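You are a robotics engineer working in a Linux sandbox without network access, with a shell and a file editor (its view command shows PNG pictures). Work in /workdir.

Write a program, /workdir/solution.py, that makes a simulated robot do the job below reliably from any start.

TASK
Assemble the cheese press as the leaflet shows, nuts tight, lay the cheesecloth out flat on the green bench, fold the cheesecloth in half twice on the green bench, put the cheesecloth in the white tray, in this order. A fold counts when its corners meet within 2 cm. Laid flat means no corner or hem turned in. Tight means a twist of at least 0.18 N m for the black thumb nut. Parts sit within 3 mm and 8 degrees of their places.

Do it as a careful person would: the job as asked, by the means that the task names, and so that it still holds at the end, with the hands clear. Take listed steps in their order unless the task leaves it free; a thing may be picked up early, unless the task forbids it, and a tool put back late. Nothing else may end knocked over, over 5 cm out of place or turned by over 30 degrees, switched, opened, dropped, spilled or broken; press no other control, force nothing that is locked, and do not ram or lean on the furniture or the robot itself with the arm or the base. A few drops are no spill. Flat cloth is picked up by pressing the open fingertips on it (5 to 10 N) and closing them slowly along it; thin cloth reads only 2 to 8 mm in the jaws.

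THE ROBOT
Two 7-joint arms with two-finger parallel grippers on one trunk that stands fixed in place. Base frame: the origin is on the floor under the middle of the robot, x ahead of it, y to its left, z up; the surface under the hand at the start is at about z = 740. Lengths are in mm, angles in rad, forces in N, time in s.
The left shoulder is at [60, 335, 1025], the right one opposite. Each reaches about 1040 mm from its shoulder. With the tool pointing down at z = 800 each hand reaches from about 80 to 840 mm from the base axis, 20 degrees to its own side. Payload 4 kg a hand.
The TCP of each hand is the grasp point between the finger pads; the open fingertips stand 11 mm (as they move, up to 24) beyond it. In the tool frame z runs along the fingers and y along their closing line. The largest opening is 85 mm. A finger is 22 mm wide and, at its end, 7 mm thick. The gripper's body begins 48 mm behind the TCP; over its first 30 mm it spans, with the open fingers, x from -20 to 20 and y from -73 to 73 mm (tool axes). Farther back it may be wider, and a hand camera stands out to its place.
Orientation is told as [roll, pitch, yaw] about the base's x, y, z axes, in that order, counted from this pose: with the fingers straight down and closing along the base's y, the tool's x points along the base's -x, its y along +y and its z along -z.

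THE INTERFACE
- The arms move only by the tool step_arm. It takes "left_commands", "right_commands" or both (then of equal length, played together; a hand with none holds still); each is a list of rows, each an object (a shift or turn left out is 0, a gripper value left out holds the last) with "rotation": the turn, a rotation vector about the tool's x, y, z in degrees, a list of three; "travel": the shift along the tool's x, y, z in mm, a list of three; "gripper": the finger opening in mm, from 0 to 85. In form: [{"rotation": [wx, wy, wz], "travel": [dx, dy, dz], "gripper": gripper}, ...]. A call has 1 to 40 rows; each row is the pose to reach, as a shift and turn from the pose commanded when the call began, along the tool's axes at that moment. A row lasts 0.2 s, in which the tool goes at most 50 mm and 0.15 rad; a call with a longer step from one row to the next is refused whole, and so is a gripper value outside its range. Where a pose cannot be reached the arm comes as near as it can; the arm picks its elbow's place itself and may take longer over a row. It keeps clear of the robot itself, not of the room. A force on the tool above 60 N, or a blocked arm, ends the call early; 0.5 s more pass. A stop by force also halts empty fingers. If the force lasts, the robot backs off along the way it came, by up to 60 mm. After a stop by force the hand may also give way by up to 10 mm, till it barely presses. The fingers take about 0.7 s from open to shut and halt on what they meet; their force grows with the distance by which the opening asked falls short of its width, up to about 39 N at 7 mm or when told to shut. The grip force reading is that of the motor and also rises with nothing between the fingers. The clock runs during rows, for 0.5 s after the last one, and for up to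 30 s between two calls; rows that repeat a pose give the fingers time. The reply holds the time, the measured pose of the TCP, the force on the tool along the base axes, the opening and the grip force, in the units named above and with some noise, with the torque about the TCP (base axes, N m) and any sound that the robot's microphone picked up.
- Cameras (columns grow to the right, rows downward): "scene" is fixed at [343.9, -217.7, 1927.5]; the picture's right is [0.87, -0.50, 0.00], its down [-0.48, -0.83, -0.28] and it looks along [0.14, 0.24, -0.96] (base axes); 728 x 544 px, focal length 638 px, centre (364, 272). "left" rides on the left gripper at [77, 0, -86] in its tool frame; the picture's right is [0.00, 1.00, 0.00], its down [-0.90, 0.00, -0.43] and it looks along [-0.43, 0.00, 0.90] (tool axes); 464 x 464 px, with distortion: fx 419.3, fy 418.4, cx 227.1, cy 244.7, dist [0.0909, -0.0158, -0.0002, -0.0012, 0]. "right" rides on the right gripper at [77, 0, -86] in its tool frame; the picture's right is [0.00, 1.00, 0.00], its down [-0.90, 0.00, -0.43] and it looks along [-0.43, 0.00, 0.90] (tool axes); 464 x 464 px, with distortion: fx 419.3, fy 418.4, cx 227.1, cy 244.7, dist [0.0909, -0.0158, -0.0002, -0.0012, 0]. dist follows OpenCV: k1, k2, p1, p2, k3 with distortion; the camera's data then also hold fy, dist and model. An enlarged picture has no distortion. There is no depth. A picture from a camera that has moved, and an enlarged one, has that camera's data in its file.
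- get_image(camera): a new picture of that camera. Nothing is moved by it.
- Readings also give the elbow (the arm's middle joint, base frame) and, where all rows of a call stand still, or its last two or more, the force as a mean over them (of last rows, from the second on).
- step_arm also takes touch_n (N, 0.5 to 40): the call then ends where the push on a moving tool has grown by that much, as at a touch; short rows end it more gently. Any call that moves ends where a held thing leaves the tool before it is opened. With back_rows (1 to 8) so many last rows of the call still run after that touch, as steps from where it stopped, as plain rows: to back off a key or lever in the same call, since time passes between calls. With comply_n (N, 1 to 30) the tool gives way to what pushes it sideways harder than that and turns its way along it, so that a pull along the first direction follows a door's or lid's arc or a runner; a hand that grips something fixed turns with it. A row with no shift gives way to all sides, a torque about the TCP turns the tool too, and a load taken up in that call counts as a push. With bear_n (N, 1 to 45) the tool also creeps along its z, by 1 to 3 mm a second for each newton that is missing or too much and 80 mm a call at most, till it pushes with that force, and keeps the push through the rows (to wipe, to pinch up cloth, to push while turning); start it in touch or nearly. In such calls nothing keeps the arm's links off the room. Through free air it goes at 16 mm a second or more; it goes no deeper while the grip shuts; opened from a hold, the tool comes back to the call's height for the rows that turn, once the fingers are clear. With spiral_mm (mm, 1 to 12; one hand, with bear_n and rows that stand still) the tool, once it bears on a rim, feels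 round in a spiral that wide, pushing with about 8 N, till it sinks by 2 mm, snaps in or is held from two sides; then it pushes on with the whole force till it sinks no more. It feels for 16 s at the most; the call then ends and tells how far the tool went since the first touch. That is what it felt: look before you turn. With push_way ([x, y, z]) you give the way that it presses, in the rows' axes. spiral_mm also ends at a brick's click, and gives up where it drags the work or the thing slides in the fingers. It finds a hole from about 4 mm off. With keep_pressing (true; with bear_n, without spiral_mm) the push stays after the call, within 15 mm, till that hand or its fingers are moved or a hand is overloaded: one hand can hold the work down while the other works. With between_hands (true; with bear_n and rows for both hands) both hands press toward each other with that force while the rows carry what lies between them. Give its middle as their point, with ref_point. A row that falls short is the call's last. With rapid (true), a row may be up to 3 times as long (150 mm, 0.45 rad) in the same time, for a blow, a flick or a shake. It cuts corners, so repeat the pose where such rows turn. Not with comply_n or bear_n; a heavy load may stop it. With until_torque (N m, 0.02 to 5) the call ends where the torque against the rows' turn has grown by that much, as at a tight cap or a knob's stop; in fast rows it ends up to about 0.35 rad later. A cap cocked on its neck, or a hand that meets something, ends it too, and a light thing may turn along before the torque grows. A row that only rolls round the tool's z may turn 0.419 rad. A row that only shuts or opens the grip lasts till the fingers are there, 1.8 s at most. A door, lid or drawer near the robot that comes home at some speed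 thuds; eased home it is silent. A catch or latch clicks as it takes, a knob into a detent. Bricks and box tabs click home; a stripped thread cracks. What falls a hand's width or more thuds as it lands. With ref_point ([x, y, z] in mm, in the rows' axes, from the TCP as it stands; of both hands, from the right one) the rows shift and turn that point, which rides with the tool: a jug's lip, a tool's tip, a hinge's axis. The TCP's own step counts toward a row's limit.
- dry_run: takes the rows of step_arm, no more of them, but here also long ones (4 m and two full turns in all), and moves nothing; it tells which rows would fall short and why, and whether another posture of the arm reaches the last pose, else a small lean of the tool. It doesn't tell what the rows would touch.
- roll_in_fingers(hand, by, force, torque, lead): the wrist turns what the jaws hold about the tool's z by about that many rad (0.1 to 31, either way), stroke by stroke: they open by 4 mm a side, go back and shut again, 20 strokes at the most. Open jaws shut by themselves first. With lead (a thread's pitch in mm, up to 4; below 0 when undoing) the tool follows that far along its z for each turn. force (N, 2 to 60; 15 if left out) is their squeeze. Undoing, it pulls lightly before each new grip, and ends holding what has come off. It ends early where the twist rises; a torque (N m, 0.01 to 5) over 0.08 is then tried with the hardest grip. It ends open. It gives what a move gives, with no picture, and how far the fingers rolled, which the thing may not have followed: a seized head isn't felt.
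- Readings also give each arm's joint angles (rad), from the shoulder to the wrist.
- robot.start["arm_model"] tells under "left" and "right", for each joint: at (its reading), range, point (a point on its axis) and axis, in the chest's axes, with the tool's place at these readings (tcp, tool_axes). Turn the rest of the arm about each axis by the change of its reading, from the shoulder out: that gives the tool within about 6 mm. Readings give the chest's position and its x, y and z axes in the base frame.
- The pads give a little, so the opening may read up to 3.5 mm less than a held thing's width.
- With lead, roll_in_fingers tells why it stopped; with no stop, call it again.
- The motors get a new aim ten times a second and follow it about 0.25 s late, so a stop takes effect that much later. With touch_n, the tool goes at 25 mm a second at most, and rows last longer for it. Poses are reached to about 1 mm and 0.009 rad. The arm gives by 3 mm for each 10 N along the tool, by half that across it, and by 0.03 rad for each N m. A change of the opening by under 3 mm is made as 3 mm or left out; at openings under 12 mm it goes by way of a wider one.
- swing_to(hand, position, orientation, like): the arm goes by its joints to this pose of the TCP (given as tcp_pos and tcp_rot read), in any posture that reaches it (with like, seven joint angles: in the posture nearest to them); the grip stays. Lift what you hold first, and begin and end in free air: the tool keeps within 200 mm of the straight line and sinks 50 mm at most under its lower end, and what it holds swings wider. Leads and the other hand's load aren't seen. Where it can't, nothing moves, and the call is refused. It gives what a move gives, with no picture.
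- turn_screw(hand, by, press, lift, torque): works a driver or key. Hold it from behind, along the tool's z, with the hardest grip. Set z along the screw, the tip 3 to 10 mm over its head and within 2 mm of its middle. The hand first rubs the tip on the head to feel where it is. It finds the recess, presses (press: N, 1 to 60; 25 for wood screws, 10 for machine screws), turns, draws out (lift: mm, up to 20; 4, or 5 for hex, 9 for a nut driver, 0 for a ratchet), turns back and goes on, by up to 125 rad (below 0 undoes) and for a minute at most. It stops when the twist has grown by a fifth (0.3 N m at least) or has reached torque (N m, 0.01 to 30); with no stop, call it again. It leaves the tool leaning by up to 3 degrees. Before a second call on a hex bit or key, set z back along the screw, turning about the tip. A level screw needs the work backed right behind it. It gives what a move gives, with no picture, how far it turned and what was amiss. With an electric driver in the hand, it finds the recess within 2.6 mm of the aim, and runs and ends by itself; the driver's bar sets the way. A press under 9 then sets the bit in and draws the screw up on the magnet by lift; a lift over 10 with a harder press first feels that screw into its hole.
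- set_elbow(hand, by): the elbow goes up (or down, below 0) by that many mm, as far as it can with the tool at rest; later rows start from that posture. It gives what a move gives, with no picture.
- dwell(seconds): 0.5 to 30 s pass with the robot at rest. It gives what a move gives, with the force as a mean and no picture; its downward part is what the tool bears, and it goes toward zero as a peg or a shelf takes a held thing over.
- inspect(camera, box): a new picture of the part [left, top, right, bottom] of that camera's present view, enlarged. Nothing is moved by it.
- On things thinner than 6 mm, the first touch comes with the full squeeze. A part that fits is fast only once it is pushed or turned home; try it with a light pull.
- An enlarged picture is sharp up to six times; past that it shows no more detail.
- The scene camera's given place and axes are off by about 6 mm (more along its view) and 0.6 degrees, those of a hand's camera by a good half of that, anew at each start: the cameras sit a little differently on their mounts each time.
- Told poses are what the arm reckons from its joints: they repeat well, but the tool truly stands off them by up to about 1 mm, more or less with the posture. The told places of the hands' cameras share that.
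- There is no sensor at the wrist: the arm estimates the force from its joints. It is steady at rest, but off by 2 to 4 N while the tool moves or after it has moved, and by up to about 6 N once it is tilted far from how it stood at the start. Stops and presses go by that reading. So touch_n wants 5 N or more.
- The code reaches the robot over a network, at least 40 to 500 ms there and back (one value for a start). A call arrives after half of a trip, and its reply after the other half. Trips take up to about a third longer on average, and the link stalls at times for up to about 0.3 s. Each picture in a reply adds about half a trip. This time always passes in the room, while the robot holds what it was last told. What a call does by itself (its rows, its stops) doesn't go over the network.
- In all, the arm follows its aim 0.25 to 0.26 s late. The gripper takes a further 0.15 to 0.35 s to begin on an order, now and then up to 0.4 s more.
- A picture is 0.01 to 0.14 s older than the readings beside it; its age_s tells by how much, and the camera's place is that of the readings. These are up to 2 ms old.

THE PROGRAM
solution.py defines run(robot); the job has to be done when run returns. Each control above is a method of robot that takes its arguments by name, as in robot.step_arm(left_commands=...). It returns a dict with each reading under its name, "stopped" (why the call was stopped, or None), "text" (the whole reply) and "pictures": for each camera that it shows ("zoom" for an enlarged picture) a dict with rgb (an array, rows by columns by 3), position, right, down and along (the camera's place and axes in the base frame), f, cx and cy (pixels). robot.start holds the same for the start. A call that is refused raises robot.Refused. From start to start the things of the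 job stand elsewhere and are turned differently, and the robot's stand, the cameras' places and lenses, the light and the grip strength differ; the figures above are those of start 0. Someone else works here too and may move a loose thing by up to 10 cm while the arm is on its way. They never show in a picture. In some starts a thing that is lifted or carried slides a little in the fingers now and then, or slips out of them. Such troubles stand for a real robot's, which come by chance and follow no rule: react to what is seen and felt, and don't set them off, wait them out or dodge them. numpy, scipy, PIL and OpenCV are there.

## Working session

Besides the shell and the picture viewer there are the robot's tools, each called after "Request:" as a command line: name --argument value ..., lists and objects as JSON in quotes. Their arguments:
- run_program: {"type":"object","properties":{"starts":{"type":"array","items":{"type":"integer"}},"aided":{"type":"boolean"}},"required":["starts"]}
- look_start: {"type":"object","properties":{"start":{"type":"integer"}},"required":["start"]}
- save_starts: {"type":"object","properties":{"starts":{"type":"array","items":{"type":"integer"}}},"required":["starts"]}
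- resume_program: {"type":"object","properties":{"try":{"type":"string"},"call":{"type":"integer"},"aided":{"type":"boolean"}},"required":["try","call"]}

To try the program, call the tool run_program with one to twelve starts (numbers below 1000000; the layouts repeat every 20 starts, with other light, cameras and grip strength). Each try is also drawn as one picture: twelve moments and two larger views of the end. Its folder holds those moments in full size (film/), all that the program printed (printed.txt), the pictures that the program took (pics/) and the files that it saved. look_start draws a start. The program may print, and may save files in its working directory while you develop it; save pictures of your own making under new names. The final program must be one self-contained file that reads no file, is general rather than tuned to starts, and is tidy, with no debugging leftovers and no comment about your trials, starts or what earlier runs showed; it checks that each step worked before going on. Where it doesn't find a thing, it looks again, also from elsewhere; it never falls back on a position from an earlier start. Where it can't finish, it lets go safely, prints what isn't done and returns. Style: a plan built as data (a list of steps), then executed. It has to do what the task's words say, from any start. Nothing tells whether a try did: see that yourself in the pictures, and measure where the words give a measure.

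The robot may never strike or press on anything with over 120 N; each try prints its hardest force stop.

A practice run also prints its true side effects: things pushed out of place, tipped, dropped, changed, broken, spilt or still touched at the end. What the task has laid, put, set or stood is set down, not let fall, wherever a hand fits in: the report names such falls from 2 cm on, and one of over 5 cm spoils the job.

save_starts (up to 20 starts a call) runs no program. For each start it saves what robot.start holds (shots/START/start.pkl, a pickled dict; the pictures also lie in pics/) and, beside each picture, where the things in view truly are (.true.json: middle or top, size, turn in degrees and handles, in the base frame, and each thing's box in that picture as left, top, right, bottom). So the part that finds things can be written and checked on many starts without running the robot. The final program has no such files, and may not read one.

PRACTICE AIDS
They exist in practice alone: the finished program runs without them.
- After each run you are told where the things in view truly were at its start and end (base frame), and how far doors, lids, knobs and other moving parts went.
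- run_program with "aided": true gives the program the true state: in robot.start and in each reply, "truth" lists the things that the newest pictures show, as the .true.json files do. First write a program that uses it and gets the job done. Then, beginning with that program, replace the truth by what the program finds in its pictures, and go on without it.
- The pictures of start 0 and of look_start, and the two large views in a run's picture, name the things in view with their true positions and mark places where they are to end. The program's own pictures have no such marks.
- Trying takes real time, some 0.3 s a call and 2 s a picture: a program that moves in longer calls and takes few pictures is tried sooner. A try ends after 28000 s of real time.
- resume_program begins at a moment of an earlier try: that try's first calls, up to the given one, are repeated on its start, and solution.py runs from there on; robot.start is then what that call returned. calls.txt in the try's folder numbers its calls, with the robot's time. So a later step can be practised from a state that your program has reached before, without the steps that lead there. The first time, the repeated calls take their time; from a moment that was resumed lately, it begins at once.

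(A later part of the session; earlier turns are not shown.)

View /workdir/v/a.png

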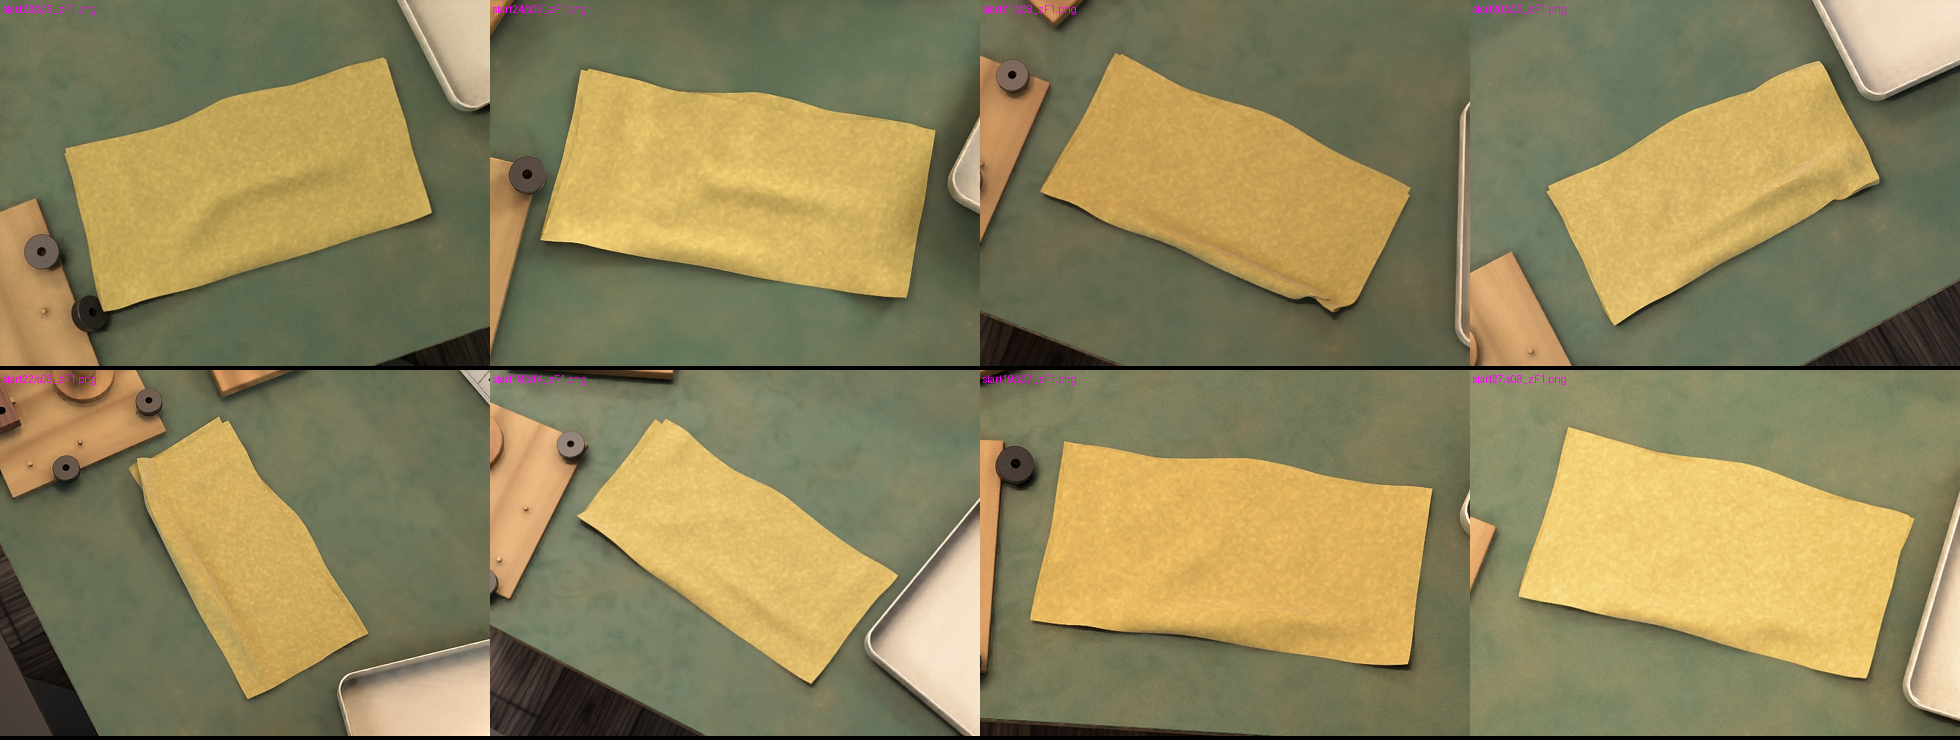

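View /workdir/runs/074_start26/film.png

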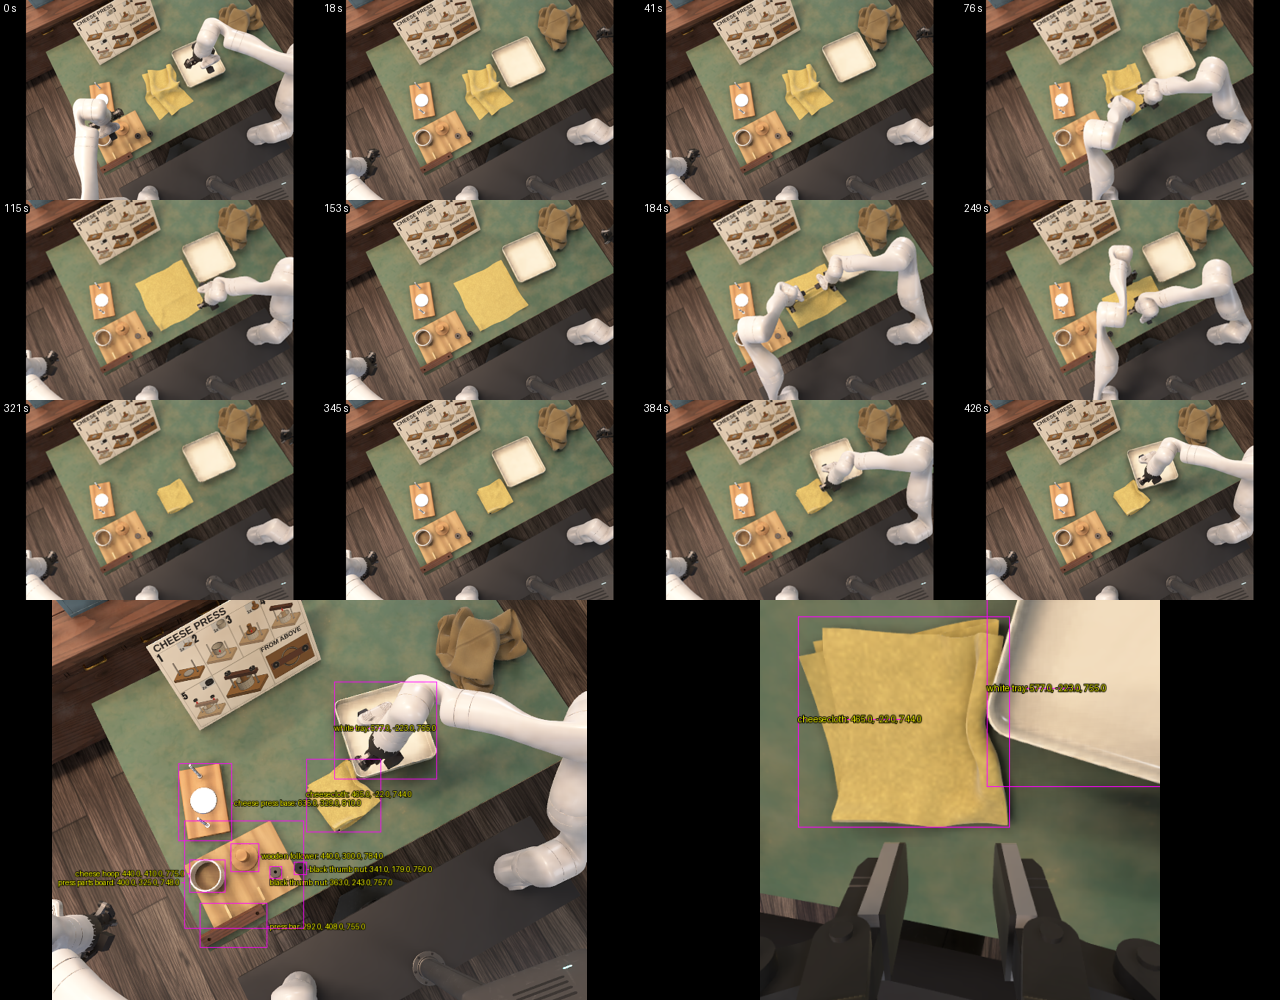

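```bash
cd /workdir; cat dev/build.sh; cat dev/60_fold.py
```

```text
#!/bin/bash
# usage: build.sh [dev mains...]  -> solution.py
cd /workdir
cat dev/[1-9][0-9]_*.py "$@" > solution.py && python3 -m py_compile solution.py


# ---------------------------------------------------------------- the cloth: laying it flat

FLAT_LANE = Lane(160, 175, 160, 160, vec(480, 0, 0), hands=((0, 145, 70), (115, 115, 60)))
TRAY_AREA = vec(560, -340, BENCH), 240
TRAY_PLAY = 17.0


def see_tray(job):
    for tray in find_from_afar(job.overview, TRAY, *TRAY_AREA)[:1]:
        return tray
    raise Trouble("the tray was not found")


def slide_tray(job, shift):
    """Draws the tray along the bench, with the right hand's open fingers inside its leading wall."""
    job.survey()
    tray = see_tray(job)
    way = along(nearest_yaw(tray.yaw, heading(shift), PI / 2))
    inside = Nip(tray.p + way * 85 + UP * 10, heading(way) + PI / 2, -1 if way[1] > 0 else 1).opened("right", 85)
    come_over(job, {"right": inside}, 85)
    job.arms.lower("right", inside.p[2], speed=60)
    job.arms.move("right", job.arms.aim["right"].shifted(way * (TRAY_PLAY + norm(shift))), speed=40)
    job.arms.move("right", job.arms.aim["right"].shifted(-way * 10), speed=60)
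    lift_off(job, ["right"], 70)
    job.survey()
    job.tray_aside += at_height(see_tray(job).p - tray.p, 0)


def make_room(job):
    """Slides the tray aside if the bench is too narrow for the cloth."""
    job.survey()
    if not norm(job.tray_aside) and FLAT_LANE.find(job)[1] < 14:
        slide_tray(job, vec(0, -55, 0))


def return_tray(job):
    if norm(job.tray_aside) > 20:
        slide_tray(job, -job.tray_aside)
    if norm(job.tray_aside) > 30:
        raise Trouble("the tray is not back in its place")


def draw_out(job, sheet, way=1, outside=3, inset=6):
    """Hangs the cloth by two corners and draws it along the bench. Returns where the hands let it go.

    With way 1 it takes the near corners and comes toward the robot; with -1 it takes the far ones and goes away.
    """
    def line(x, z, slack=0.0, splay=0.0):
        return {hand: Nip(lane.place(vec(x * way, (CLOTH / 2 - 39 + outside - slack) * side, z)),
                          lane.yaw + side * PI / 2, -side, splay * way) for hand, side in SIDE.items()}

    corners = sheet.corners[[2, 3] if way > 0 else [1, 0]]
    if norm(corners[0] - corners[1]) < (180 if way > 0 else 250):
        raise Trouble("the cloth's corners cannot be told apart")
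    lane, _ = FLAT_LANE.find(job)
    nips = {}
    for (hand, side), corner in zip(SIDE.items(), corners):
        out = heading(sum(sheet.hems(corner))) + PI - way * side * PI / 4
        nips[hand] = Nip(at_height(corner, BENCH) + along(out - side * PI / 2) * inset * way, out, -side)
    held = scoop(job, nips, opening=40, force=7, outside=outside)
    start = way * lane.local(np.mean([nip.point for nip in held.values()], axis=0))[0]
    carry(job, posed(held, up=36), speed=100)
    check_holding(job)
    carry(job, *map(posed, (line(start + 40, 135, 5), line(40, 320), line(200, 320, splay=-0.2))), speed=200, rest=1)
    job.folded = False
    check_holding(job)
    carry(job, *map(posed, (line(200, 296, splay=-0.2), line(-20, 46), line(-70, 13), line(-141, 11))), speed=150, rest=1)
    carry(job, posed(line(-146, 8)), speed=80)
    open_along(job, {hand: lane.R[:, 1] * side for hand, side in SIDE.items()}, 46)
    lift_off(job)
    return line(-146, 0)


def smooth_corner(job, sheet, hand, nip):
    """Wipes out the ridge that the hand has left at its corner, if the corner has not sprung out by itself."""
    local = Frame(nip.point, about_z(nip.out)).local(sheet.outline)
    reach = local[np.abs(local[:, 1] + 4 * nip.camera) < 9, 0].max(initial=0)
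    if not 5 < reach < 30:
        return
    astride = {face: nip.moved(reach + face - 15) for face in (8, -9)}
    come_over(job, {hand: astride[8].opened(hand, 30)}, 30)
    carry(job, {hand: astride[8].moved(up=21).opened(hand, 30)}, speed=100, rest=2)
    carry(job, *({hand: astride[-9].moved(up=up).opened(hand, 30)} for up in (4, 1)), speed=60)
    wipe_outward(job, {hand: astride[-9]}, 30, 30 + min(46 - reach, 42))


def pull_taut(job, sheet, hand):
    """Presses at the near corner on this hand's side and inside the opposite one, and slides them apart."""
    other, (near, far) = ("left", (3, 1)) if hand == "right" else ("right", (2, 0))
    outward = unit(sheet.corners[near] - sheet.corners[far])
    spots = {hand: sheet.corners[near] - outward * 11, other: sheet.corners[far] + outward * 57}
    yaws = {hand: easy_yaw(hand, spots[hand]), other: sheet.frame.yaw + PI + SIDE[hand] * PI / 2}
    press_at(job, {each: tips_at(each, at_height(spots[each], BENCH), yaws[each]) for each in HANDS}, 0, 5)
    length = np.clip((CLOTH * math.sqrt(2) - sheet.apart(near, far)) / 2 + 4, 12, 20)
    slides = [outward * way for way in (*np.arange(3, length, 3), length, length)]
    job.arms.play({each: [job.arms.aim[each].shifted(slide if each == hand else -slide) for slide in slides]
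                   for each in HANDS}, bear_n=5)
    lift_off(job)


def lay_flat(job):
    """Spreads the cloth and smooths it. A fold that has gone wrong is first opened by its upper layer."""
    if job.folded:
        draw_out(job, see_cloth(job, closely=True), way=-1, outside=-12, inset=14)
    ends = draw_out(job, see_cloth(job, closely=True))
    smooth_corner(job, see_cloth(job), "right", ends["right"])
    sheet = see_cloth(job)
    for hand in ("right", "left", "right"):
        pull_taut(job, sheet, hand)
        sheet = see_cloth(job)
        if sheet.lies_flat(4):
            return
    if not sheet.lies_flat(9):
        raise Trouble("the cloth does not lie flat")


# ---------------------------------------------------------------- the cloth: folding it and putting it away

STRIP = vec(156, 315)
STACK = vec(160, 155)


HANG = CLOTH / 2 + 35
LAY_DOWN = ((-224, 137, 0), (-154, 112, 0), (-50, 45, 0.7), (-12, 12, 1), (0, 8, 1))


def ridge_at(frame, grips, x, z, roll=0.0, aside=0.0):
    """The hands' poses that hold the ridge along the frame's y. grips tells each hand's place, camera side and splay."""
    return {hand: Nip(frame.place(vec(x, y + 2 * np.sign(y) + aside, z)), frame.yaw, camera, splay).pose(hand, -0.55 * roll)
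            for hand, (y, camera, splay) in grips.items()}


def lay_down(job, end, grips, path=LAY_DOWN):
    """Draws the hanging cloth along the x of the frame end, up to that frame."""
    carry(job, ridge_at(end, grips, path[0][0], HANG, *path[0][2:]), speed=130, rest=2)
    check_holding(job)
    carry(job, *(ridge_at(end, grips, *stage) for stage in path), speed=120, rest=1)


def fold_over(job, middle, grips, end):
    """Lifts the cloth by the ridge that the hands hold, so that its halves fall together, and lays it down."""
    carry(job, ridge_at(middle, grips, 0, 23), ridge_at(middle, grips, 0, HANG), speed=130)
    check_holding(job)
    lay_down(job, end, grips)
    ahead, aims = end.R[:, 0], job.arms.aim
    open_along(job, dict.fromkeys(HANDS, ahead + UP * 0.52), 30)
    carry(job, *({hand: within_reach(hand, aims[hand].shifted(shift)) for hand in HANDS}
                 for shift in (ahead * 14, ahead * 24 + UP * 30)), speed=100)


def nips_on(middle, grips):
    return {hand: Nip(middle.place(vec(0, y, 0)), middle.yaw, camera, splay) for hand, (y, camera, splay) in grips.items()}


def fold_once(job):
    """Folds the near half under the far half. The hems end on the far side, where the lower one sticks out a little."""
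    sheet = see_cloth(job, closely=True)
    if not sheet.measures(CLOTH, 14):
        raise Spoilt("the cloth no longer lies flat")
    left, right = (np.mean(sheet.span(0, y), axis=0) for y in (130, -130))
    across = np.mean(sheet.span(1, 0), axis=0) - sheet.frame.p
    yaw = (heading(left - right) - PI / 2 + sheet.frame.yaw) / 2
    middle = Frame(at_height((left + right) / 2 + across + along(yaw) * 2, BENCH + 2), about_z(yaw + PI))
    grips = {hand: (-(CLOTH / 2 - 27) * side, side, 0.0) for hand, side in SIDE.items()}
    pinch(job, nips_on(middle, grips), opening=50, force=8)
    fold_over(job, middle, grips, middle @ Frame(vec(np.clip(middle.p[0] - 400, 55, 130), 0, 0)))
    job.folded = True
    strip = see_cloth(job)
    ends = max(strip.apart(0, 3), strip.apart(1, 2))
    if not strip.measures(STRIP, 7.5) or ends > STRIP[0] + 12 or max(map(strip.corner_gap, strip.corners[:2])) > 17:
        raise Spoilt("the corners do not meet")


def fold_again(job, inset=5, lean=0.15):
    """Folds the strip's right half under its left half.

    The hand at the hems leans so that its fingers bear on the lower one. So both layers rise in the ridge.
    """
    strip = see_cloth(job, closely=True)
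    if not strip.measures(STRIP, 16):
        raise Spoilt("the first fold has come apart")
    spine, hem = strip.frame.local(strip.span(0, -10))[:, 0] + (inset, -13)
    middle = Frame(at_height(strip.frame.place(vec((spine + hem) / 2, 0, 0)), BENCH + 2), about_z(strip.frame.yaw - PI / 2))
    near, far = sorted(HANDS, key=lambda hand: abs(heading(middle.p - shoulder(hand)) - strip.frame.yaw))
    grips = {far: ((hem - spine) / 2, 1, 0.2), near: ((spine - hem) / 2, -1, lean)}
    pinch(job, nips_on(middle, grips), opening=48, force=8)
    fold_over(job, middle, grips, middle @ Frame(vec(80, 0, 0)))
    if not see_cloth(job).measures(STACK, 30):
        raise Spoilt("the ends do not meet")


def put_in_tray(job):
    """Takes the folded cloth by its spine and draws it over the tray's rim, so that its layers trail in order."""
    def place(x, z):
        return {"right": Nip(tray.p + along(way) * x + UP * z, way, 1).pose("right")}

    stack = see_cloth(job)
    tray = see_tray(job)
    if stack.size.max() > 0.75 * CLOTH:
        raise Trouble("the cloth has come unfolded")
    spine = Nip(at_height(stack.span(1, 0)[0], BENCH), stack.frame.yaw - PI / 2, 1)
    way = nearest_yaw(tray.yaw, (spine.out + heading(tray.p - spine.point)) / 2, PI / 2)
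    held = scoop(job, {"right": spine}, opening=26, force=12, outside=5, thickness=2.5)
    carry(job, posed(held, 12, 22), posed(held, 45, 72), speed=70)
    check_holding(job)
    carry(job, place(-150, 72), place(-70, 72), place(15, 60), place(50, 30), place(62, 14), speed=80, rest=1)
    check_holding(job)
    open_along(job, {"right": along(way)}, 36)
    lift_off(job, held, 70)
    if np.abs(tray.local(see_cloth(job).outline)[:, :2]).max() > 128:
        raise Trouble("the cloth does not lie inside the tray")
```

```bash
cd /workdir; cat dev/50_cloth.py; cat dev/80_exec.py
```

```text
# ---------------------------------------------------------------- the cloth: seeing it

CLOTH = 310.0
CLOTH_TOP = BENCH + 3
CORNERS = ((1, -1), (1, 1), (-1, 1), (-1, -1))


@dataclass
class Sheet:
    """The cloth from above: its outline, and the rectangle that fits it, with x about away from the robot."""
    outline: np.ndarray
    frame: Frame
    size: np.ndarray

    @staticmethod
    def of(outline):
        yaw = wrap(math.radians(cv2.minAreaRect(outline[:, :2].astype(np.float32))[2]), PI / 2)
        frame = Frame(outline.mean(axis=0), about_z(yaw))
        for _ in range(3):
            local, turns, ends = frame.local(outline), [], []
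            for axis in (0, 1):
                across = local[:, 1 - axis]
                middle = np.abs(across) < 0.8 * np.percentile(np.abs(across), 90)
                for side in (-1, 1):
                    edge = middle & (local[:, axis] * side > 0)
                    slope, end = np.polyfit(across[edge], local[edge, axis], 1)
                    turns.append((slope if axis else -slope, edge.sum()))
                    ends.append(end)
            ends = np.reshape(ends, (2, 2))
            turn = np.average([turn for turn, _ in turns], weights=[count ** 2.0 for _, count in turns])
            frame = frame @ Frame(vec(*ends.mean(axis=1), 0), about_z(turn))
        return Sheet(outline, frame, ends[:, 1] - ends[:, 0])

    @property
    def corners(self):
        """Far right, far left, near left and near right."""
        local = self.frame.local(self.outline)[:, :2]
        return self.outline[[np.argmax(local @ signs) for signs in CORNERS]]

    def span(self, axis, place):
        """The two ends of the cloth along one of its axes, on the line that is this far from its middle."""
        local = self.frame.local(self.outline)
        halves = [local[local[:, axis] * side > 0] for side in (-1, 1)]
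        misses = [np.abs(half[:, 1 - axis] - place) for half in halves]
        return [self.frame.place(half[miss < miss.min() + 15].mean(axis=0)) for half, miss in zip(halves, misses)]

    def hems(self, corner):
        """The directions of the two edges that leave this corner."""
        offsets = self.outline - corner
        distance = np.linalg.norm(offsets, axis=1)
        ways = (offsets / np.maximum(distance, 1)[:, None])[(distance > 15) & (distance < 42)]
        sides = np.cross(ways.mean(axis=0), ways)[:, 2] > 0
        return unit(ways[sides].mean(axis=0)), unit(ways[~sides].mean(axis=0))

    def corner_gap(self, corner):
        """How far apart the outline shows the layers' corners near this one."""
        line = ndimage.gaussian_filter1d(self.outline[:, :2], 1.5, axis=0, mode="wrap")
        step = max(1, round(3 / np.linalg.norm(np.diff(line, axis=0), axis=1).mean()))
        ways = np.arctan2(*(np.roll(line, -step, axis=0) - line).T)
        bend = wrap(ways - np.roll(ways, step))
        bend *= np.sign(bend.sum())
        sharp = (bend > 0.45) & (bend == ndimage.maximum_filter1d(bend, 2 * step + 1, mode="wrap"))
        tips = line[sharp & (np.linalg.norm(line - corner[:2], axis=1) < 55)]
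        return max((norm(a - b) for a in tips for b in tips), default=0.0)

    def measures(self, size, tolerance):
        return np.abs(self.size - size).max() < tolerance

    def apart(self, first, second):
        """The distance between two of its corners."""
        return norm(self.corners[first] - self.corners[second])

    def lies_flat(self, tolerance):
        dent = (self.size / 2 - np.abs(self.frame.local(self.outline)[:, :2])).min(axis=1).max()
        return (np.all(self.size > CLOTH - tolerance) and dent < tolerance + 11
                and min(self.apart(0, 2), self.apart(1, 3)) > CLOTH * math.sqrt(2) - 2 * tolerance - 5
                and all(np.dot(*self.hems(corner)) > -0.42 for corner in self.corners))


def cloth_mask(view):
    tints = view.bench_tints(1.2)
    return cleaned((tints[..., 1] < -0.15) & (-tints[..., 1] > 0.62 * tints[..., 0]) & (tints[..., 2] > -0.6), 5)


def cloth_outline(view):
    for contour in contours_of(cloth_mask(view))[:1]:
        outline = view.on_level(contour, CLOTH_TOP)
        if cv2.contourArea(outline[:, :2].astype(np.float32)) > 0.1 * CLOTH ** 2:
            return outline
    raise Trouble("the cloth was not found")


def see_cloth(job, closely=False):
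    """The cloth as the scene camera shows it. A closer look with the left hand first corrects that camera."""
    rough = cloth_outline(job.survey())
    low, high = rough.min(axis=0), rough.max(axis=0)
    view = job.zoom((low + high) / 2, *((high - low)[:2] / 2 + 30))
    if closely:
        sheet = Sheet.of(cloth_outline(view))
        yaw = nearest_yaw(sheet.frame.yaw, easy_yaw("left", sheet.frame.p), PI / 2)
        above = Pose(at_height(sheet.frame.p + along(yaw) * 60, 1070), yaw, 0.44 * np.cross(UP, along(yaw)))
        job.arms.swing("left", within_reach("left", above))
        job.arms.grip("left", 0)
        nearby = Sheet(cloth_outline(job.look("left")), sheet.frame, sheet.size)
        for pixel, seen, true in zip(job.scene.pixels(sheet.corners), sheet.corners, nearby.corners):
            if norm(seen - true) < 25:
                job.add_landmark(job.scene.on_level(pixel, CLOTH_TOP), true)
        view.remount(job.mounts["scene"])
        job.arms.park()
    return Sheet.of(cloth_outline(view))


@dataclass
class Lane:
    """The bench that a move needs: how far it goes each way from the cloth's middle, and where that is best.

    hands are (x, y, radius) discs in which a hand comes down lower than the press stands.
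    """
    back: float
    ahead: float
    left: float
    right: float
    wanted: np.ndarray
    hands: tuple

    def find(self, job):
        """The frame near the wanted place that has most bare bench round the lane, and how much that is."""
        room = job.room(cv2.dilate(cloth_mask(job.overview), np.ones((7, 7), np.uint8)))
        press = np.min([np.linalg.norm(GROUND - job.base.place(vec(x, 0, 0)), axis=-1) for x in range(-80, 81, 20)], axis=0) - 18
        spots = [(room, x, y, 0) for x in np.linspace(-self.back, self.ahead, 25) for y in (-self.right, self.left)]
        spots += [(room, x, y, 0) for x in (-self.back, 0, self.ahead) for y in np.linspace(-self.right, self.left, 25)]
        spots += [(press, *disc) for disc in self.hands]
        distance = np.linalg.norm(GROUND - at_height(self.wanted, BENCH), axis=-1)
        choices = []
        for yaw in np.radians(np.arange(-20, 21, 4)):
            spare = np.min([ndimage.shift(free, -(about_z(yaw) @ vec(x, y, 0))[:2] / GRID, order=0, cval=-50) - radius
                            for free, x, y, radius in spots], axis=0)
            rating = np.minimum(spare, 16) - 0.0008 * distance ** 2 - 12 * abs(yaw)
            best = np.unravel_index(rating.argmax(), rating.shape)
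            choices.append((rating[best], Frame(GROUND[best], about_z(yaw)), spare[best]))
        return max(choices, key=lambda choice: choice[0])[1:]


# ---------------------------------------------------------------- the cloth: holding it

TIP = fingertip(0)
EASE = 14.0


def tips_at(hand, point, yaw, lean=np.zeros(3)):
    """The pose in which the shut fingertips are at the point, leaning more if the arm needs that."""
    lean = within_reach(hand, Pose(point + turned(lean) @ UP * TIP, yaw, lean)).lean
    return Pose(point + turned(lean) @ UP * TIP, yaw, lean)


@dataclass
class Nip:
    """A hand's place at a ridge of cloth: where its shut fingertips are, and which way is out across the ridge.

    camera is 1 or -1 for the way along the ridge that the hand's camera is on; splay leans the wrist that way.
    """
    point: np.ndarray
    out: float
    camera: float
    splay: float = 0.0

    @property
    def ridge(self):
        return along(self.out + self.camera * PI / 2)

    def pose(self, hand, roll=0.0):
        """With a roll, the wrist leans inward across the ridge."""
        yaw = nearest_yaw(heading(self.ridge) + PI, easy_yaw(hand, self.point))
        lean = turned(np.cross(along(self.out), UP) * roll) @ turned(np.cross(UP, self.ridge) * self.splay)
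        level = Pose.of(Frame(self.point, lean @ about_z(yaw) @ FINGERS_DOWN), yaw)
        return tips_at(hand, self.point, level.yaw, level.lean)

    def opened(self, hand, gap):
        """The pose in which the lowest edges of the open fingers are at the nip's height."""
        pose = self.pose(hand)
        return pose.shifted(UP * 11 * math.sin(norm(pose.lean)) + pose.frame.R[:, 2] * (TIP - fingertip(gap)))

    def moved(self, outward=0.0, up=0.0):
        return Nip(self.point + along(self.out) * outward + UP * up, self.out, self.camera, self.splay)

    def toward(self, other, share):
        return Nip(self.point + (other.point - self.point) * share, self.out + wrap(other.out - self.out) * share,
                   self.camera, self.splay + (other.splay - self.splay) * share)


def posed(nips, outward=0.0, up=0.0, roll=0.0):
    return {hand: nip.moved(outward, up).pose(hand, roll) for hand, nip in nips.items()}


def carry(job, *stages, **options):
    """Moves the hands together through stages, each of which has a pose for every one of them."""
    job.arms.move_both({hand: [stage[hand] for stage in stages] for hand in stages[0]}, **options)


def come_over(job, poses, opening):
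    """Brings the hands through free air to a little above these poses."""
    arms = job.arms
    middle = np.mean([pose.p for pose in poses.values()], axis=0)
    for hand in sorted(poses, key=lambda hand: -poses[hand].p[0]):
        if norm((arms.aim[hand].p - poses[hand].p)[:2]) > 200:
            arms.rise(TRAVEL_Z, [hand])
            aside = poses[hand].shifted(unit(at_height(poses[hand].p - middle, 0)) * 30)
            try:
                arms.swing(hand, within_reach(hand, aside.at(TRAVEL_Z)))
            except Trouble:
                arms.travel(hand, within_reach(hand, aside.at(TRAVEL_Z)))
    carry(job, {hand: pose.shifted(UP * 60) for hand, pose in poses.items()}, grip=opening)


def gather(job, nips, opening, force, sweep, thickness):
    """Presses the open fingers on the cloth and shuts them slowly. For the last of the way, they no longer press.

    With sweep the inner finger stays put. The hand rolls so that it stands higher than the outer one by thickness.
    """
    def pose(hand, gap, reach):
        shut = nips[hand].moved((gap - opening) / 2 * sweep, thickness / 2).pose(hand, -thickness / (gap + 7))
        return shut.shifted(UP * 11 * math.sin(norm(shut.lean)) + shut.frame.R[:, 2] * (TIP - reach))

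    arms, reach = job.arms, fingertip(opening)
    touch = {hand: pose(hand, opening, reach) for hand in nips}
    come_over(job, touch, opening)
    carry(job, *({hand: touch[hand].shifted(UP * rise) for hand in nips} for rise in (40, 8, 4, 1)), grip=opening)
    bear_down(job, nips, force)
    gaps = [*np.linspace(opening, EASE, math.ceil((opening - EASE) / 6) + 1)[1:], EASE, EASE, EASE]
    arms.play({hand: [pose(hand, gap, 0.3 * reach + 0.7 * fingertip(gap + 6)).shifted(arms.aim[hand].p - touch[hand].p)
                      for gap in gaps] for hand in nips}, gaps, bear_n=force)
    job.pinched_at.update(touch)
    arms.play({hand: [arms.aim[hand].shifted(UP * 1.5)] * 6 for hand in nips}, [EASE, EASE, 0, 0, 0, 0])


def pinch(job, nips, opening, force, sweep=False, thickness=0.0):
    """Takes up a ridge of cloth in each hand. A hand that stays empty tries again, while the other holds on."""
    for deeper in (0.0, 1.2, 2.0):
        gather(job, nips, opening, force, sweep, thickness + deeper * sweep)
        nips = {hand: nip for hand, nip in nips.items() if not holds_cloth(job, hand)}
        if not nips:
            break
        lift_off(job, nips)
    check_holding(job)


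def holds_cloth(job, hand):
    return 0.7 < job.arms.gap(hand) < 16


def check_holding(job):
    for hand in job.pinched_at:
        if not holds_cloth(job, hand):
            raise Trouble(f"the {hand} hand does not hold the cloth")


def scoop(job, nips, opening, force, outside, thickness=0.0):
    """One finger pins the cloth and the other, from outside the edge, pushes the edge up against it. Returns the holds."""
    pinch(job, {hand: nip.moved(outside - opening / 2) for hand, nip in nips.items()}, opening, force, True, thickness)
    return {hand: nip.moved(outside - opening + EASE / 2) for hand, nip in nips.items()}


def open_along(job, ways, opening):
    """Opens the fingers while each hand moves its way by half the opening."""
    arms = job.arms
    gaps = [*np.linspace(EASE, opening, math.ceil((opening - EASE) / 8) + 1), opening]
    arms.play({hand: [arms.aim[hand].shifted(way * gap / 2) for gap in gaps] for hand, way in ways.items()}, gaps)
    job.pinched_at = {}


def lift_off(job, hands=HANDS, by=34.0):
    arms = job.arms
    carry(job, {hand: within_reach(hand, arms.aim[hand].shifted(UP * by)) for hand in hands}, speed=100)


def bear_down(job, hands, force):
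    job.arms.play({hand: [job.arms.aim[hand]] * 4 for hand in hands}, bear_n=force)


def press_at(job, poses, opening, force):
    """Brings the fingertips down on the cloth in these poses."""
    come_over(job, poses, opening)
    carry(job, *({hand: pose.shifted(UP * up) for hand, pose in poses.items()} for up in (30, 16, 8, 3)), grip=opening)
    bear_down(job, poses, force)


def wipe_outward(job, nips, first, last, force=6.0):
    """The fingers press at the nips, open by first. The inner one stays there while the outer one wipes outward."""
    def pose(hand, gap):
        return nips[hand].moved((gap - first) / 2).opened(hand, gap)

    arms = job.arms
    bear_down(job, nips, force)
    start = max(first + 6, 13)
    gaps = [*np.linspace(start, last, math.ceil((last - start) / 6) + 1)] + [last] * 2
    arms.play({hand: [pose(hand, gap).shifted(arms.aim[hand].p - pose(hand, first).p) for gap in gaps] for hand in nips},
              gaps, bear_n=force)
    lift_off(job, nips)


# ---------------------------------------------------------------- the plan

@dataclass
class Step:
    """One step of the plan. Its action checks its own result and raises Trouble if that is not right.

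    If the trouble has spoilt earlier work, the plan goes back by so many steps.
    """
    name: str
    action: object
    arguments: tuple = ()
    back: int = 0
    tries: int = 4


PLAN = [
    Step("find the base", find_base),
    Step("bring the base within reach", bring_in_reach),
    Step("stand the hoop on the base", install, (HOOP_PART,)),
    Step("put the follower in the hoop", install, (FOLLOWER_PART,)),
    Step("put the bar on the rods", install, (BAR_PART,)),
    Step("start the first nut", install, (NUT_PART, -ROD_X)),
    Step("start the second nut", install, (NUT_PART, ROD_X)),
    Step("tighten the nuts", tighten_nuts),
    Step("make room for the cloth", make_room),
    Step("lay the cloth out flat", lay_flat, tries=6),
    Step("fold the cloth in half", fold_once, back=1),
    Step("fold the cloth in half again", fold_again, back=2),
    Step("put the tray back in its place", return_tray),
    Step("put the cloth in the tray", put_in_tray),
]


def recover(job):
    """Sets down what is carried and takes the hands up, open, from wherever they were stopped."""
    arms = job.arms
    for hand in HANDS:
        arms.resync(hand)
    if job.carried is not None:
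        part = job.carried[0]
        arms.grip("left", 0)
        if arms.gap("left") > part.width - 3.5:
            set_down(job)
        job.carried = None
    pinched_at, job.pinched_at = job.pinched_at, {}
    if any(holds_cloth(job, hand) and arms.aim[hand].p[2] > pose.p[2] + 25 for hand, pose in pinched_at.items()):
        carry(job, *({hand: pose.shifted(UP * up) for hand, pose in pinched_at.items()} for up in (70, 20)), speed=100)
    if "right_still pressing with" in arms.reading:
        release_base(job)
    for hand in HANDS:
        if arms.tool(hand).p[2] < 930:
            arms.grip(hand, min(85.0, max(arms.gap(hand) + 14, 30)))
            arms.move(hand, within_reach(hand, arms.aim[hand].at(950)), speed=120)


def attempt(job, name, action, *arguments):
    """Runs the action. Returns the trouble that it met, or None."""
    try:
        action(job, *arguments)
    except (Trouble, ValueError, TypeError, IndexError) as trouble:
        print(f"{name}: {trouble}")
        return trouble
    return None


def execute(job, plan):
    """Carries out the steps in their order, trying again after trouble. Returns those that are not done."""
    index, failures = 0, [0] * len(plan)
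    while index < len(plan):
        step = plan[index]
        trouble = attempt(job, step.name, step.action, *step.arguments)
        if trouble is None:
            index += 1
            continue
        attempt(job, "let go", recover)
        failures[index] += 1
        if failures[index] >= step.tries:
            break
        if isinstance(trouble, Spoilt):
            index -= step.back
    return plan[index:]


def run(robot):
    job = Job(robot)
    left_over = execute(job, PLAN)
    if left_over:
        attempt(job, "put the tray back", return_tray)
        attempt(job, "let go", recover)
        print("Not done: " + "; ".join(step.name for step in left_over))
    else:
        print("Done: the press is assembled and the folded cloth lies in the tray.")
```

```bash
cd /workdir; cat dev/main_h4.py; cat dev/cs5.sh; cat dev/quick2.py; cat dev/cl4.py; cat dev/aid.py
```

```text
N=startno()
PRESS=N in(205,219)
PATHS={'A':LAY_DOWN,
 'E':((-235,160,1,-45),(-190,135,1,-45),(-150,100,1,-45),(-95,42,1,-40),(-60,14,1,-30),(0,8,1,0)),
 'F':((-224,137,0,-25),(-154,112,0,-25),(-50,45,0.7,-25),(-16,12,1,-25),(-6,8,1,-25),(0,8,1,0)),
 'G':LAY_DOWN}
ORDER=('AEFG','EFGA','FGAE','GAEF')[N%4]
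def check_holding(job):
    if caller() in('pinch',) or caller()=='fold_over': print(' g',*[job.arms.gap(h) for h in job.pinched_at])
    _ch(job)
_ga=gather
def gather(job,nips,*a):
    _ga(job,nips,*a)
    if not all(holds_cloth(job,h) for h in nips): print(' MISS',[h for h in nips if not holds_cloth(job,h)])
_pt=pull_taut
def pull_taut(job,sheet,hand):
    print(' pull',hand[0],I(sheet.size),I([sheet.apart(0,2),sheet.apart(1,3)])); _pt(job,sheet,hand)
_ld=lay_down
def lay_down(job,end,grips):
    if caller(3)!='fold_again': return _ld(job,end,grips)
    cam=[h for h in grips if grips[h][1]==1][0]; print(' far',cam); zs(job,'hang',cam)
    for i,p in enumerate(ORDER):
        g={h:(y,c,0.0) for h,(y,c,s) in grips.items()} if p=='G' else grips
        if i: carry(job,ridge_at(end,g,-60,90,0.5),speed=130)
        _ld(job,end,g,PATHS[p])
        r=job.arms.call('get_image',camera='scene'); D=end.local(truecorners())
        print(' ',p,spreadof(D),'x',I(D[:,0]+140),'y',I(D[:,1]-grips[cam][0]))
def open_along(job,*a): _oa(job,*a)
_att2=attempt
def attempt(job,name,action,*a):
    t=job.arms.reading['time_s']
    if not PRESS and name.startswith('lay') and t>290: print('TIME CAP'); return Trouble('cap')
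    r=_att2(job,name,action,*a)
    if PRESS: print(name[:14],round(job.arms.reading['time_s']))
    return r
if PRESS:
    PLAN[0].action=find_base
    _tn=turn_nut
    def turn_nut(job,x):
        r=_tn(job,x); print(' nut',x,round(job.wound[x],1),r,round(job.arms.reading['time_s'])); return r
    PLAN=PLAN[:9]+[Step('look',lambda job:see_cloth(job,True))]
else:
    PLAN[10].tries=2; PLAN[11].tries=2; PLAN[13].tries=2; PLAN[9].tries=3
    if 'mock' in os.getcwd():
        Sheet.measures=lambda *a:True; Sheet.lies_flat=lambda s,t:t>5; Sheet.corner_gap=lambda *a:0; Sheet.apart=lambda *a:160
        PLAN[8].action=lambda job:(job.survey(),setattr(job,'folded',True))
    PLAN=PLAN[:1]+PLAN[8:]
#!/bin/bash
for d in $(ls -d /workdir/runs/$1* | sort -V); do echo "## $(basename $d) $(cat $d/log.txt | grep -v '^ L\|^ *q \|: *$\|stops so far[^|]*$\|^ tray' | grep -v "${3:-^NONE}" | cut -c1-${2:-100}| tr '\n' ';' | sed 's/, /,/g; s/  */ /g; s/approached as far as the arm can//g') $(grep -A12 Traceback $d/printed.txt | tail -4)"; done
def _fb(job):
    if 'mock' in os.getcwd(): job.base=Frame(vec(600,280,740)); return
    job.survey(); b=thing(LAST[0],'cheese press base')[0]
    job.base=Frame(at_height(b['centre'],BENCH),about_z(math.radians(b['yaw'])))
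PLAN[0].action=_fb
LAST=[None]
_call2=Arms.call
def _keepreply(self,name,**k):
    r=_call2(self,name,**k)
    if r.get('pictures') and 'truth' in r: LAST[0]=r
    return r
Arms.call=_keepreply
def truecorners():
    c=thing(LAST[0],'cheesecloth') if LAST[0] else None; return np.array(c[0]['own_corners']) if c else np.zeros((4,3))
def spreadof(K): return '%d/%d'%tuple(round(max(norm((a-b)[:n]) for a in K for b in K)) for n in(2,3))
def I(v): return np.rint(v).astype(int).tolist()
def zs(job,tag,cam='right'):
    r=job.arms.call('get_image',camera=cam); _k[0]+=1; Image.fromarray(r['pictures'][cam]['rgb']).save(f's{_k[0]:02d}_{tag}.png')
    pickle.dump((r['pictures'][cam],job.arms.tool(cam).p,job.arms.tool(cam).R,job.arms.gap(cam),job.mounts[cam],truecorners()),open(f's{_k[0]:02d}_{tag}.pkl','wb'))
import sys
def caller(n=2):
    f=sys._getframe(n); return f.f_code.co_name
CNT={}
TAG=['']
_zoom=Job.zoom
def _z(self,*a):
    v=_zoom(self,*a); _k[0]+=1; Image.fromarray(v.rgb).save(f's{_k[0]:02d}_z{TAG[0]}.png')
    pickle.dump((LAST[0] and LAST[0]['pictures'].get('zoom'),self.mounts['scene'],truecorners()),open(f's{_k[0]:02d}_z{TAG[0]}.pkl','wb')); return v
Job.zoom=_z
_see=see_cloth
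SH=[None]
def see_cloth(job,closely=False):
    who=caller(); CNT[who]=CNT.get(who,0)+1
    t={('fold_once',1):'F0',('fold_once',2):'F1',('fold_again',2):'F2',('put_in_tray',2):'T'}.get((who,CNT[who]),''); TAG[0]=t
    s=_see(job,closely); K=truecorners(); SH[0]=s
    L=s.frame.local(K); c=thing(LAST[0],'cheesecloth') if LAST[0] else None
    if t=='F0': print('F0',I(s.size),'K',*[I(l[:2]) for l in L],c and c[0]['lies_open'])
    if t=='F1': print('F1',I(s.size),'miss',I((K[0]-K[3])@s.frame.R),I((K[1]-K[2])@s.frame.R),'gap',I([s.corner_gap(c) for c in s.corners[:2]]))
    if t in('F2','T'):
        D=(K-K.mean(0))@s.frame.R; print(t,I(s.size),'SPREAD',spreadof(K),'x',I(D[:,0]),'y',I(D[:,1]),'z',I(K[:,2]-740))
    return s
_att=attempt
def attempt(job,name,action,*a):
    CNT.clear(); return _att(job,name,action,*a)
_ch=check_holding
def check_holding(job):
    print(' g',*[job.arms.gap(h) for h in job.pinched_at])
    if caller(3)=='fold_again': probe(job,'hang' if caller()=='fold_over' else 'held')
    _ch(job)
def probe(job,tag):
    zs(job,tag,'left'); D=SH[0].frame.local(truecorners())
    print(' ',tag,'x',I(D[:,0]),'y',I(D[:,1]),'z',I(D[:,2]+3))
_oa=open_along
def open_along(job,*a):
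    if caller(3)=='fold_again': probe(job,'down')
    _oa(job,*a)
_lf=Lane.find
def _find(self,job):
    r=_lf(self,job); print(' L',I(r[0].p[:2]),round(math.degrees(r[0].yaw)),round(r[1])); return r
Lane.find=_find
import pickle
from PIL import Image
np.set_printoptions(precision=1,suppress=True,linewidth=200)
def proj(c,P):
    d=np.asarray(P,float)-c['position']; z=d@c['along']
    return np.stack([c['cx']+c['f']*(d@c['right'])/z,c['cy']+c['f']*(d@c['down'])/z],-1)
def things(T):
    if isinstance(T,dict): T=T.get('scene',T)
    if isinstance(T,dict): T=T['things']
    return T
def thing(r,n):
    return [t for t in things(r['truth']) if t['name']==n]
_k=[0]
def snap(g,name,c,half=220,z=760):
    sc=g.robot.start['pictures']['scene'] if 'scene' in g.robot.start['pictures'] else SC[0]
    P=np.array([[c[0]+a*half,c[1]+b*half,z] for a in(-1,1) for b in(-1,1)]); u=proj(sc,P)
    box=np.clip([*u.min(0),*u.max(0)],0,[728,544,728,544])
    r=g.call('inspect',camera='scene',box=[int(x) for x in box])
    _k[0]+=1; Image.fromarray(r['pictures']['zoom']['rgb']).save(f's{_k[0]:02d}_{name}.png')
    return r
SC=[None]
def hsnap(g,name,h):
    r=g.call('get_image',camera=h)
    _k[0]+=1; Image.fromarray(r['pictures'][h]['rgb']).save(f's{_k[0]:02d}_{name}.png')
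    return r
def state(g,tag,hands=HANDS):
    print(tag,'t',g.reading['time_s'],*[f"{h[0]}: {g.tool(h).p} F{g.force(h)} gap {g.gap(h)} grip {g.reading[h+'_grasp_force']}" for h in hands], g.reading['stopped'] or '')
import os,re
def startno():
    m=re.search(r'start(\d+)',os.getcwd()); return int(m.group(1)) if m else -1
def cloth(r):
    c=thing(r,'cheesecloth')
    if not c: print('no cloth'); return None
    c=c[0]; print('   cloth',np.array(c['own_corners']).astype(int).tolist(),'top',c['top_z'],'open',c['lies_open']); return np.array(c['own_corners'])
import builtins
_log=open('log.txt','a')
def print(*a,**k):
    builtins.print(*a,file=_log,**k); _log.flush()
_call=Arms.call
def _logged(self,name,**k):
    try: r=_call(self,name,**k)
    except Trouble as e:
        print('  !!',e); raise
    self.ncall=getattr(self,'ncall',0)+1
    if 'left_tcp_pos' in r:
        extra=[l for l in r['text'].split('\n') if not re.match(r'(left_|right_|chest|time_s|(left|right) joints allow)',l)]
        extra=[l.split('; the commanded')[0] for l in extra if 'as much as was asked' not in l and 'amount asked' not in l and not l.startswith('picture')]
        if extra: print(f'  #{self.ncall} {name}:',' | '.join(extra)[:400])
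        if any('short' in l for l in extra): print('     q',np.array(r['left_joint angles']).round(2).tolist(),np.array(r['right_joint angles']).round(2).tolist())
    return r
Arms.call=_logged
```

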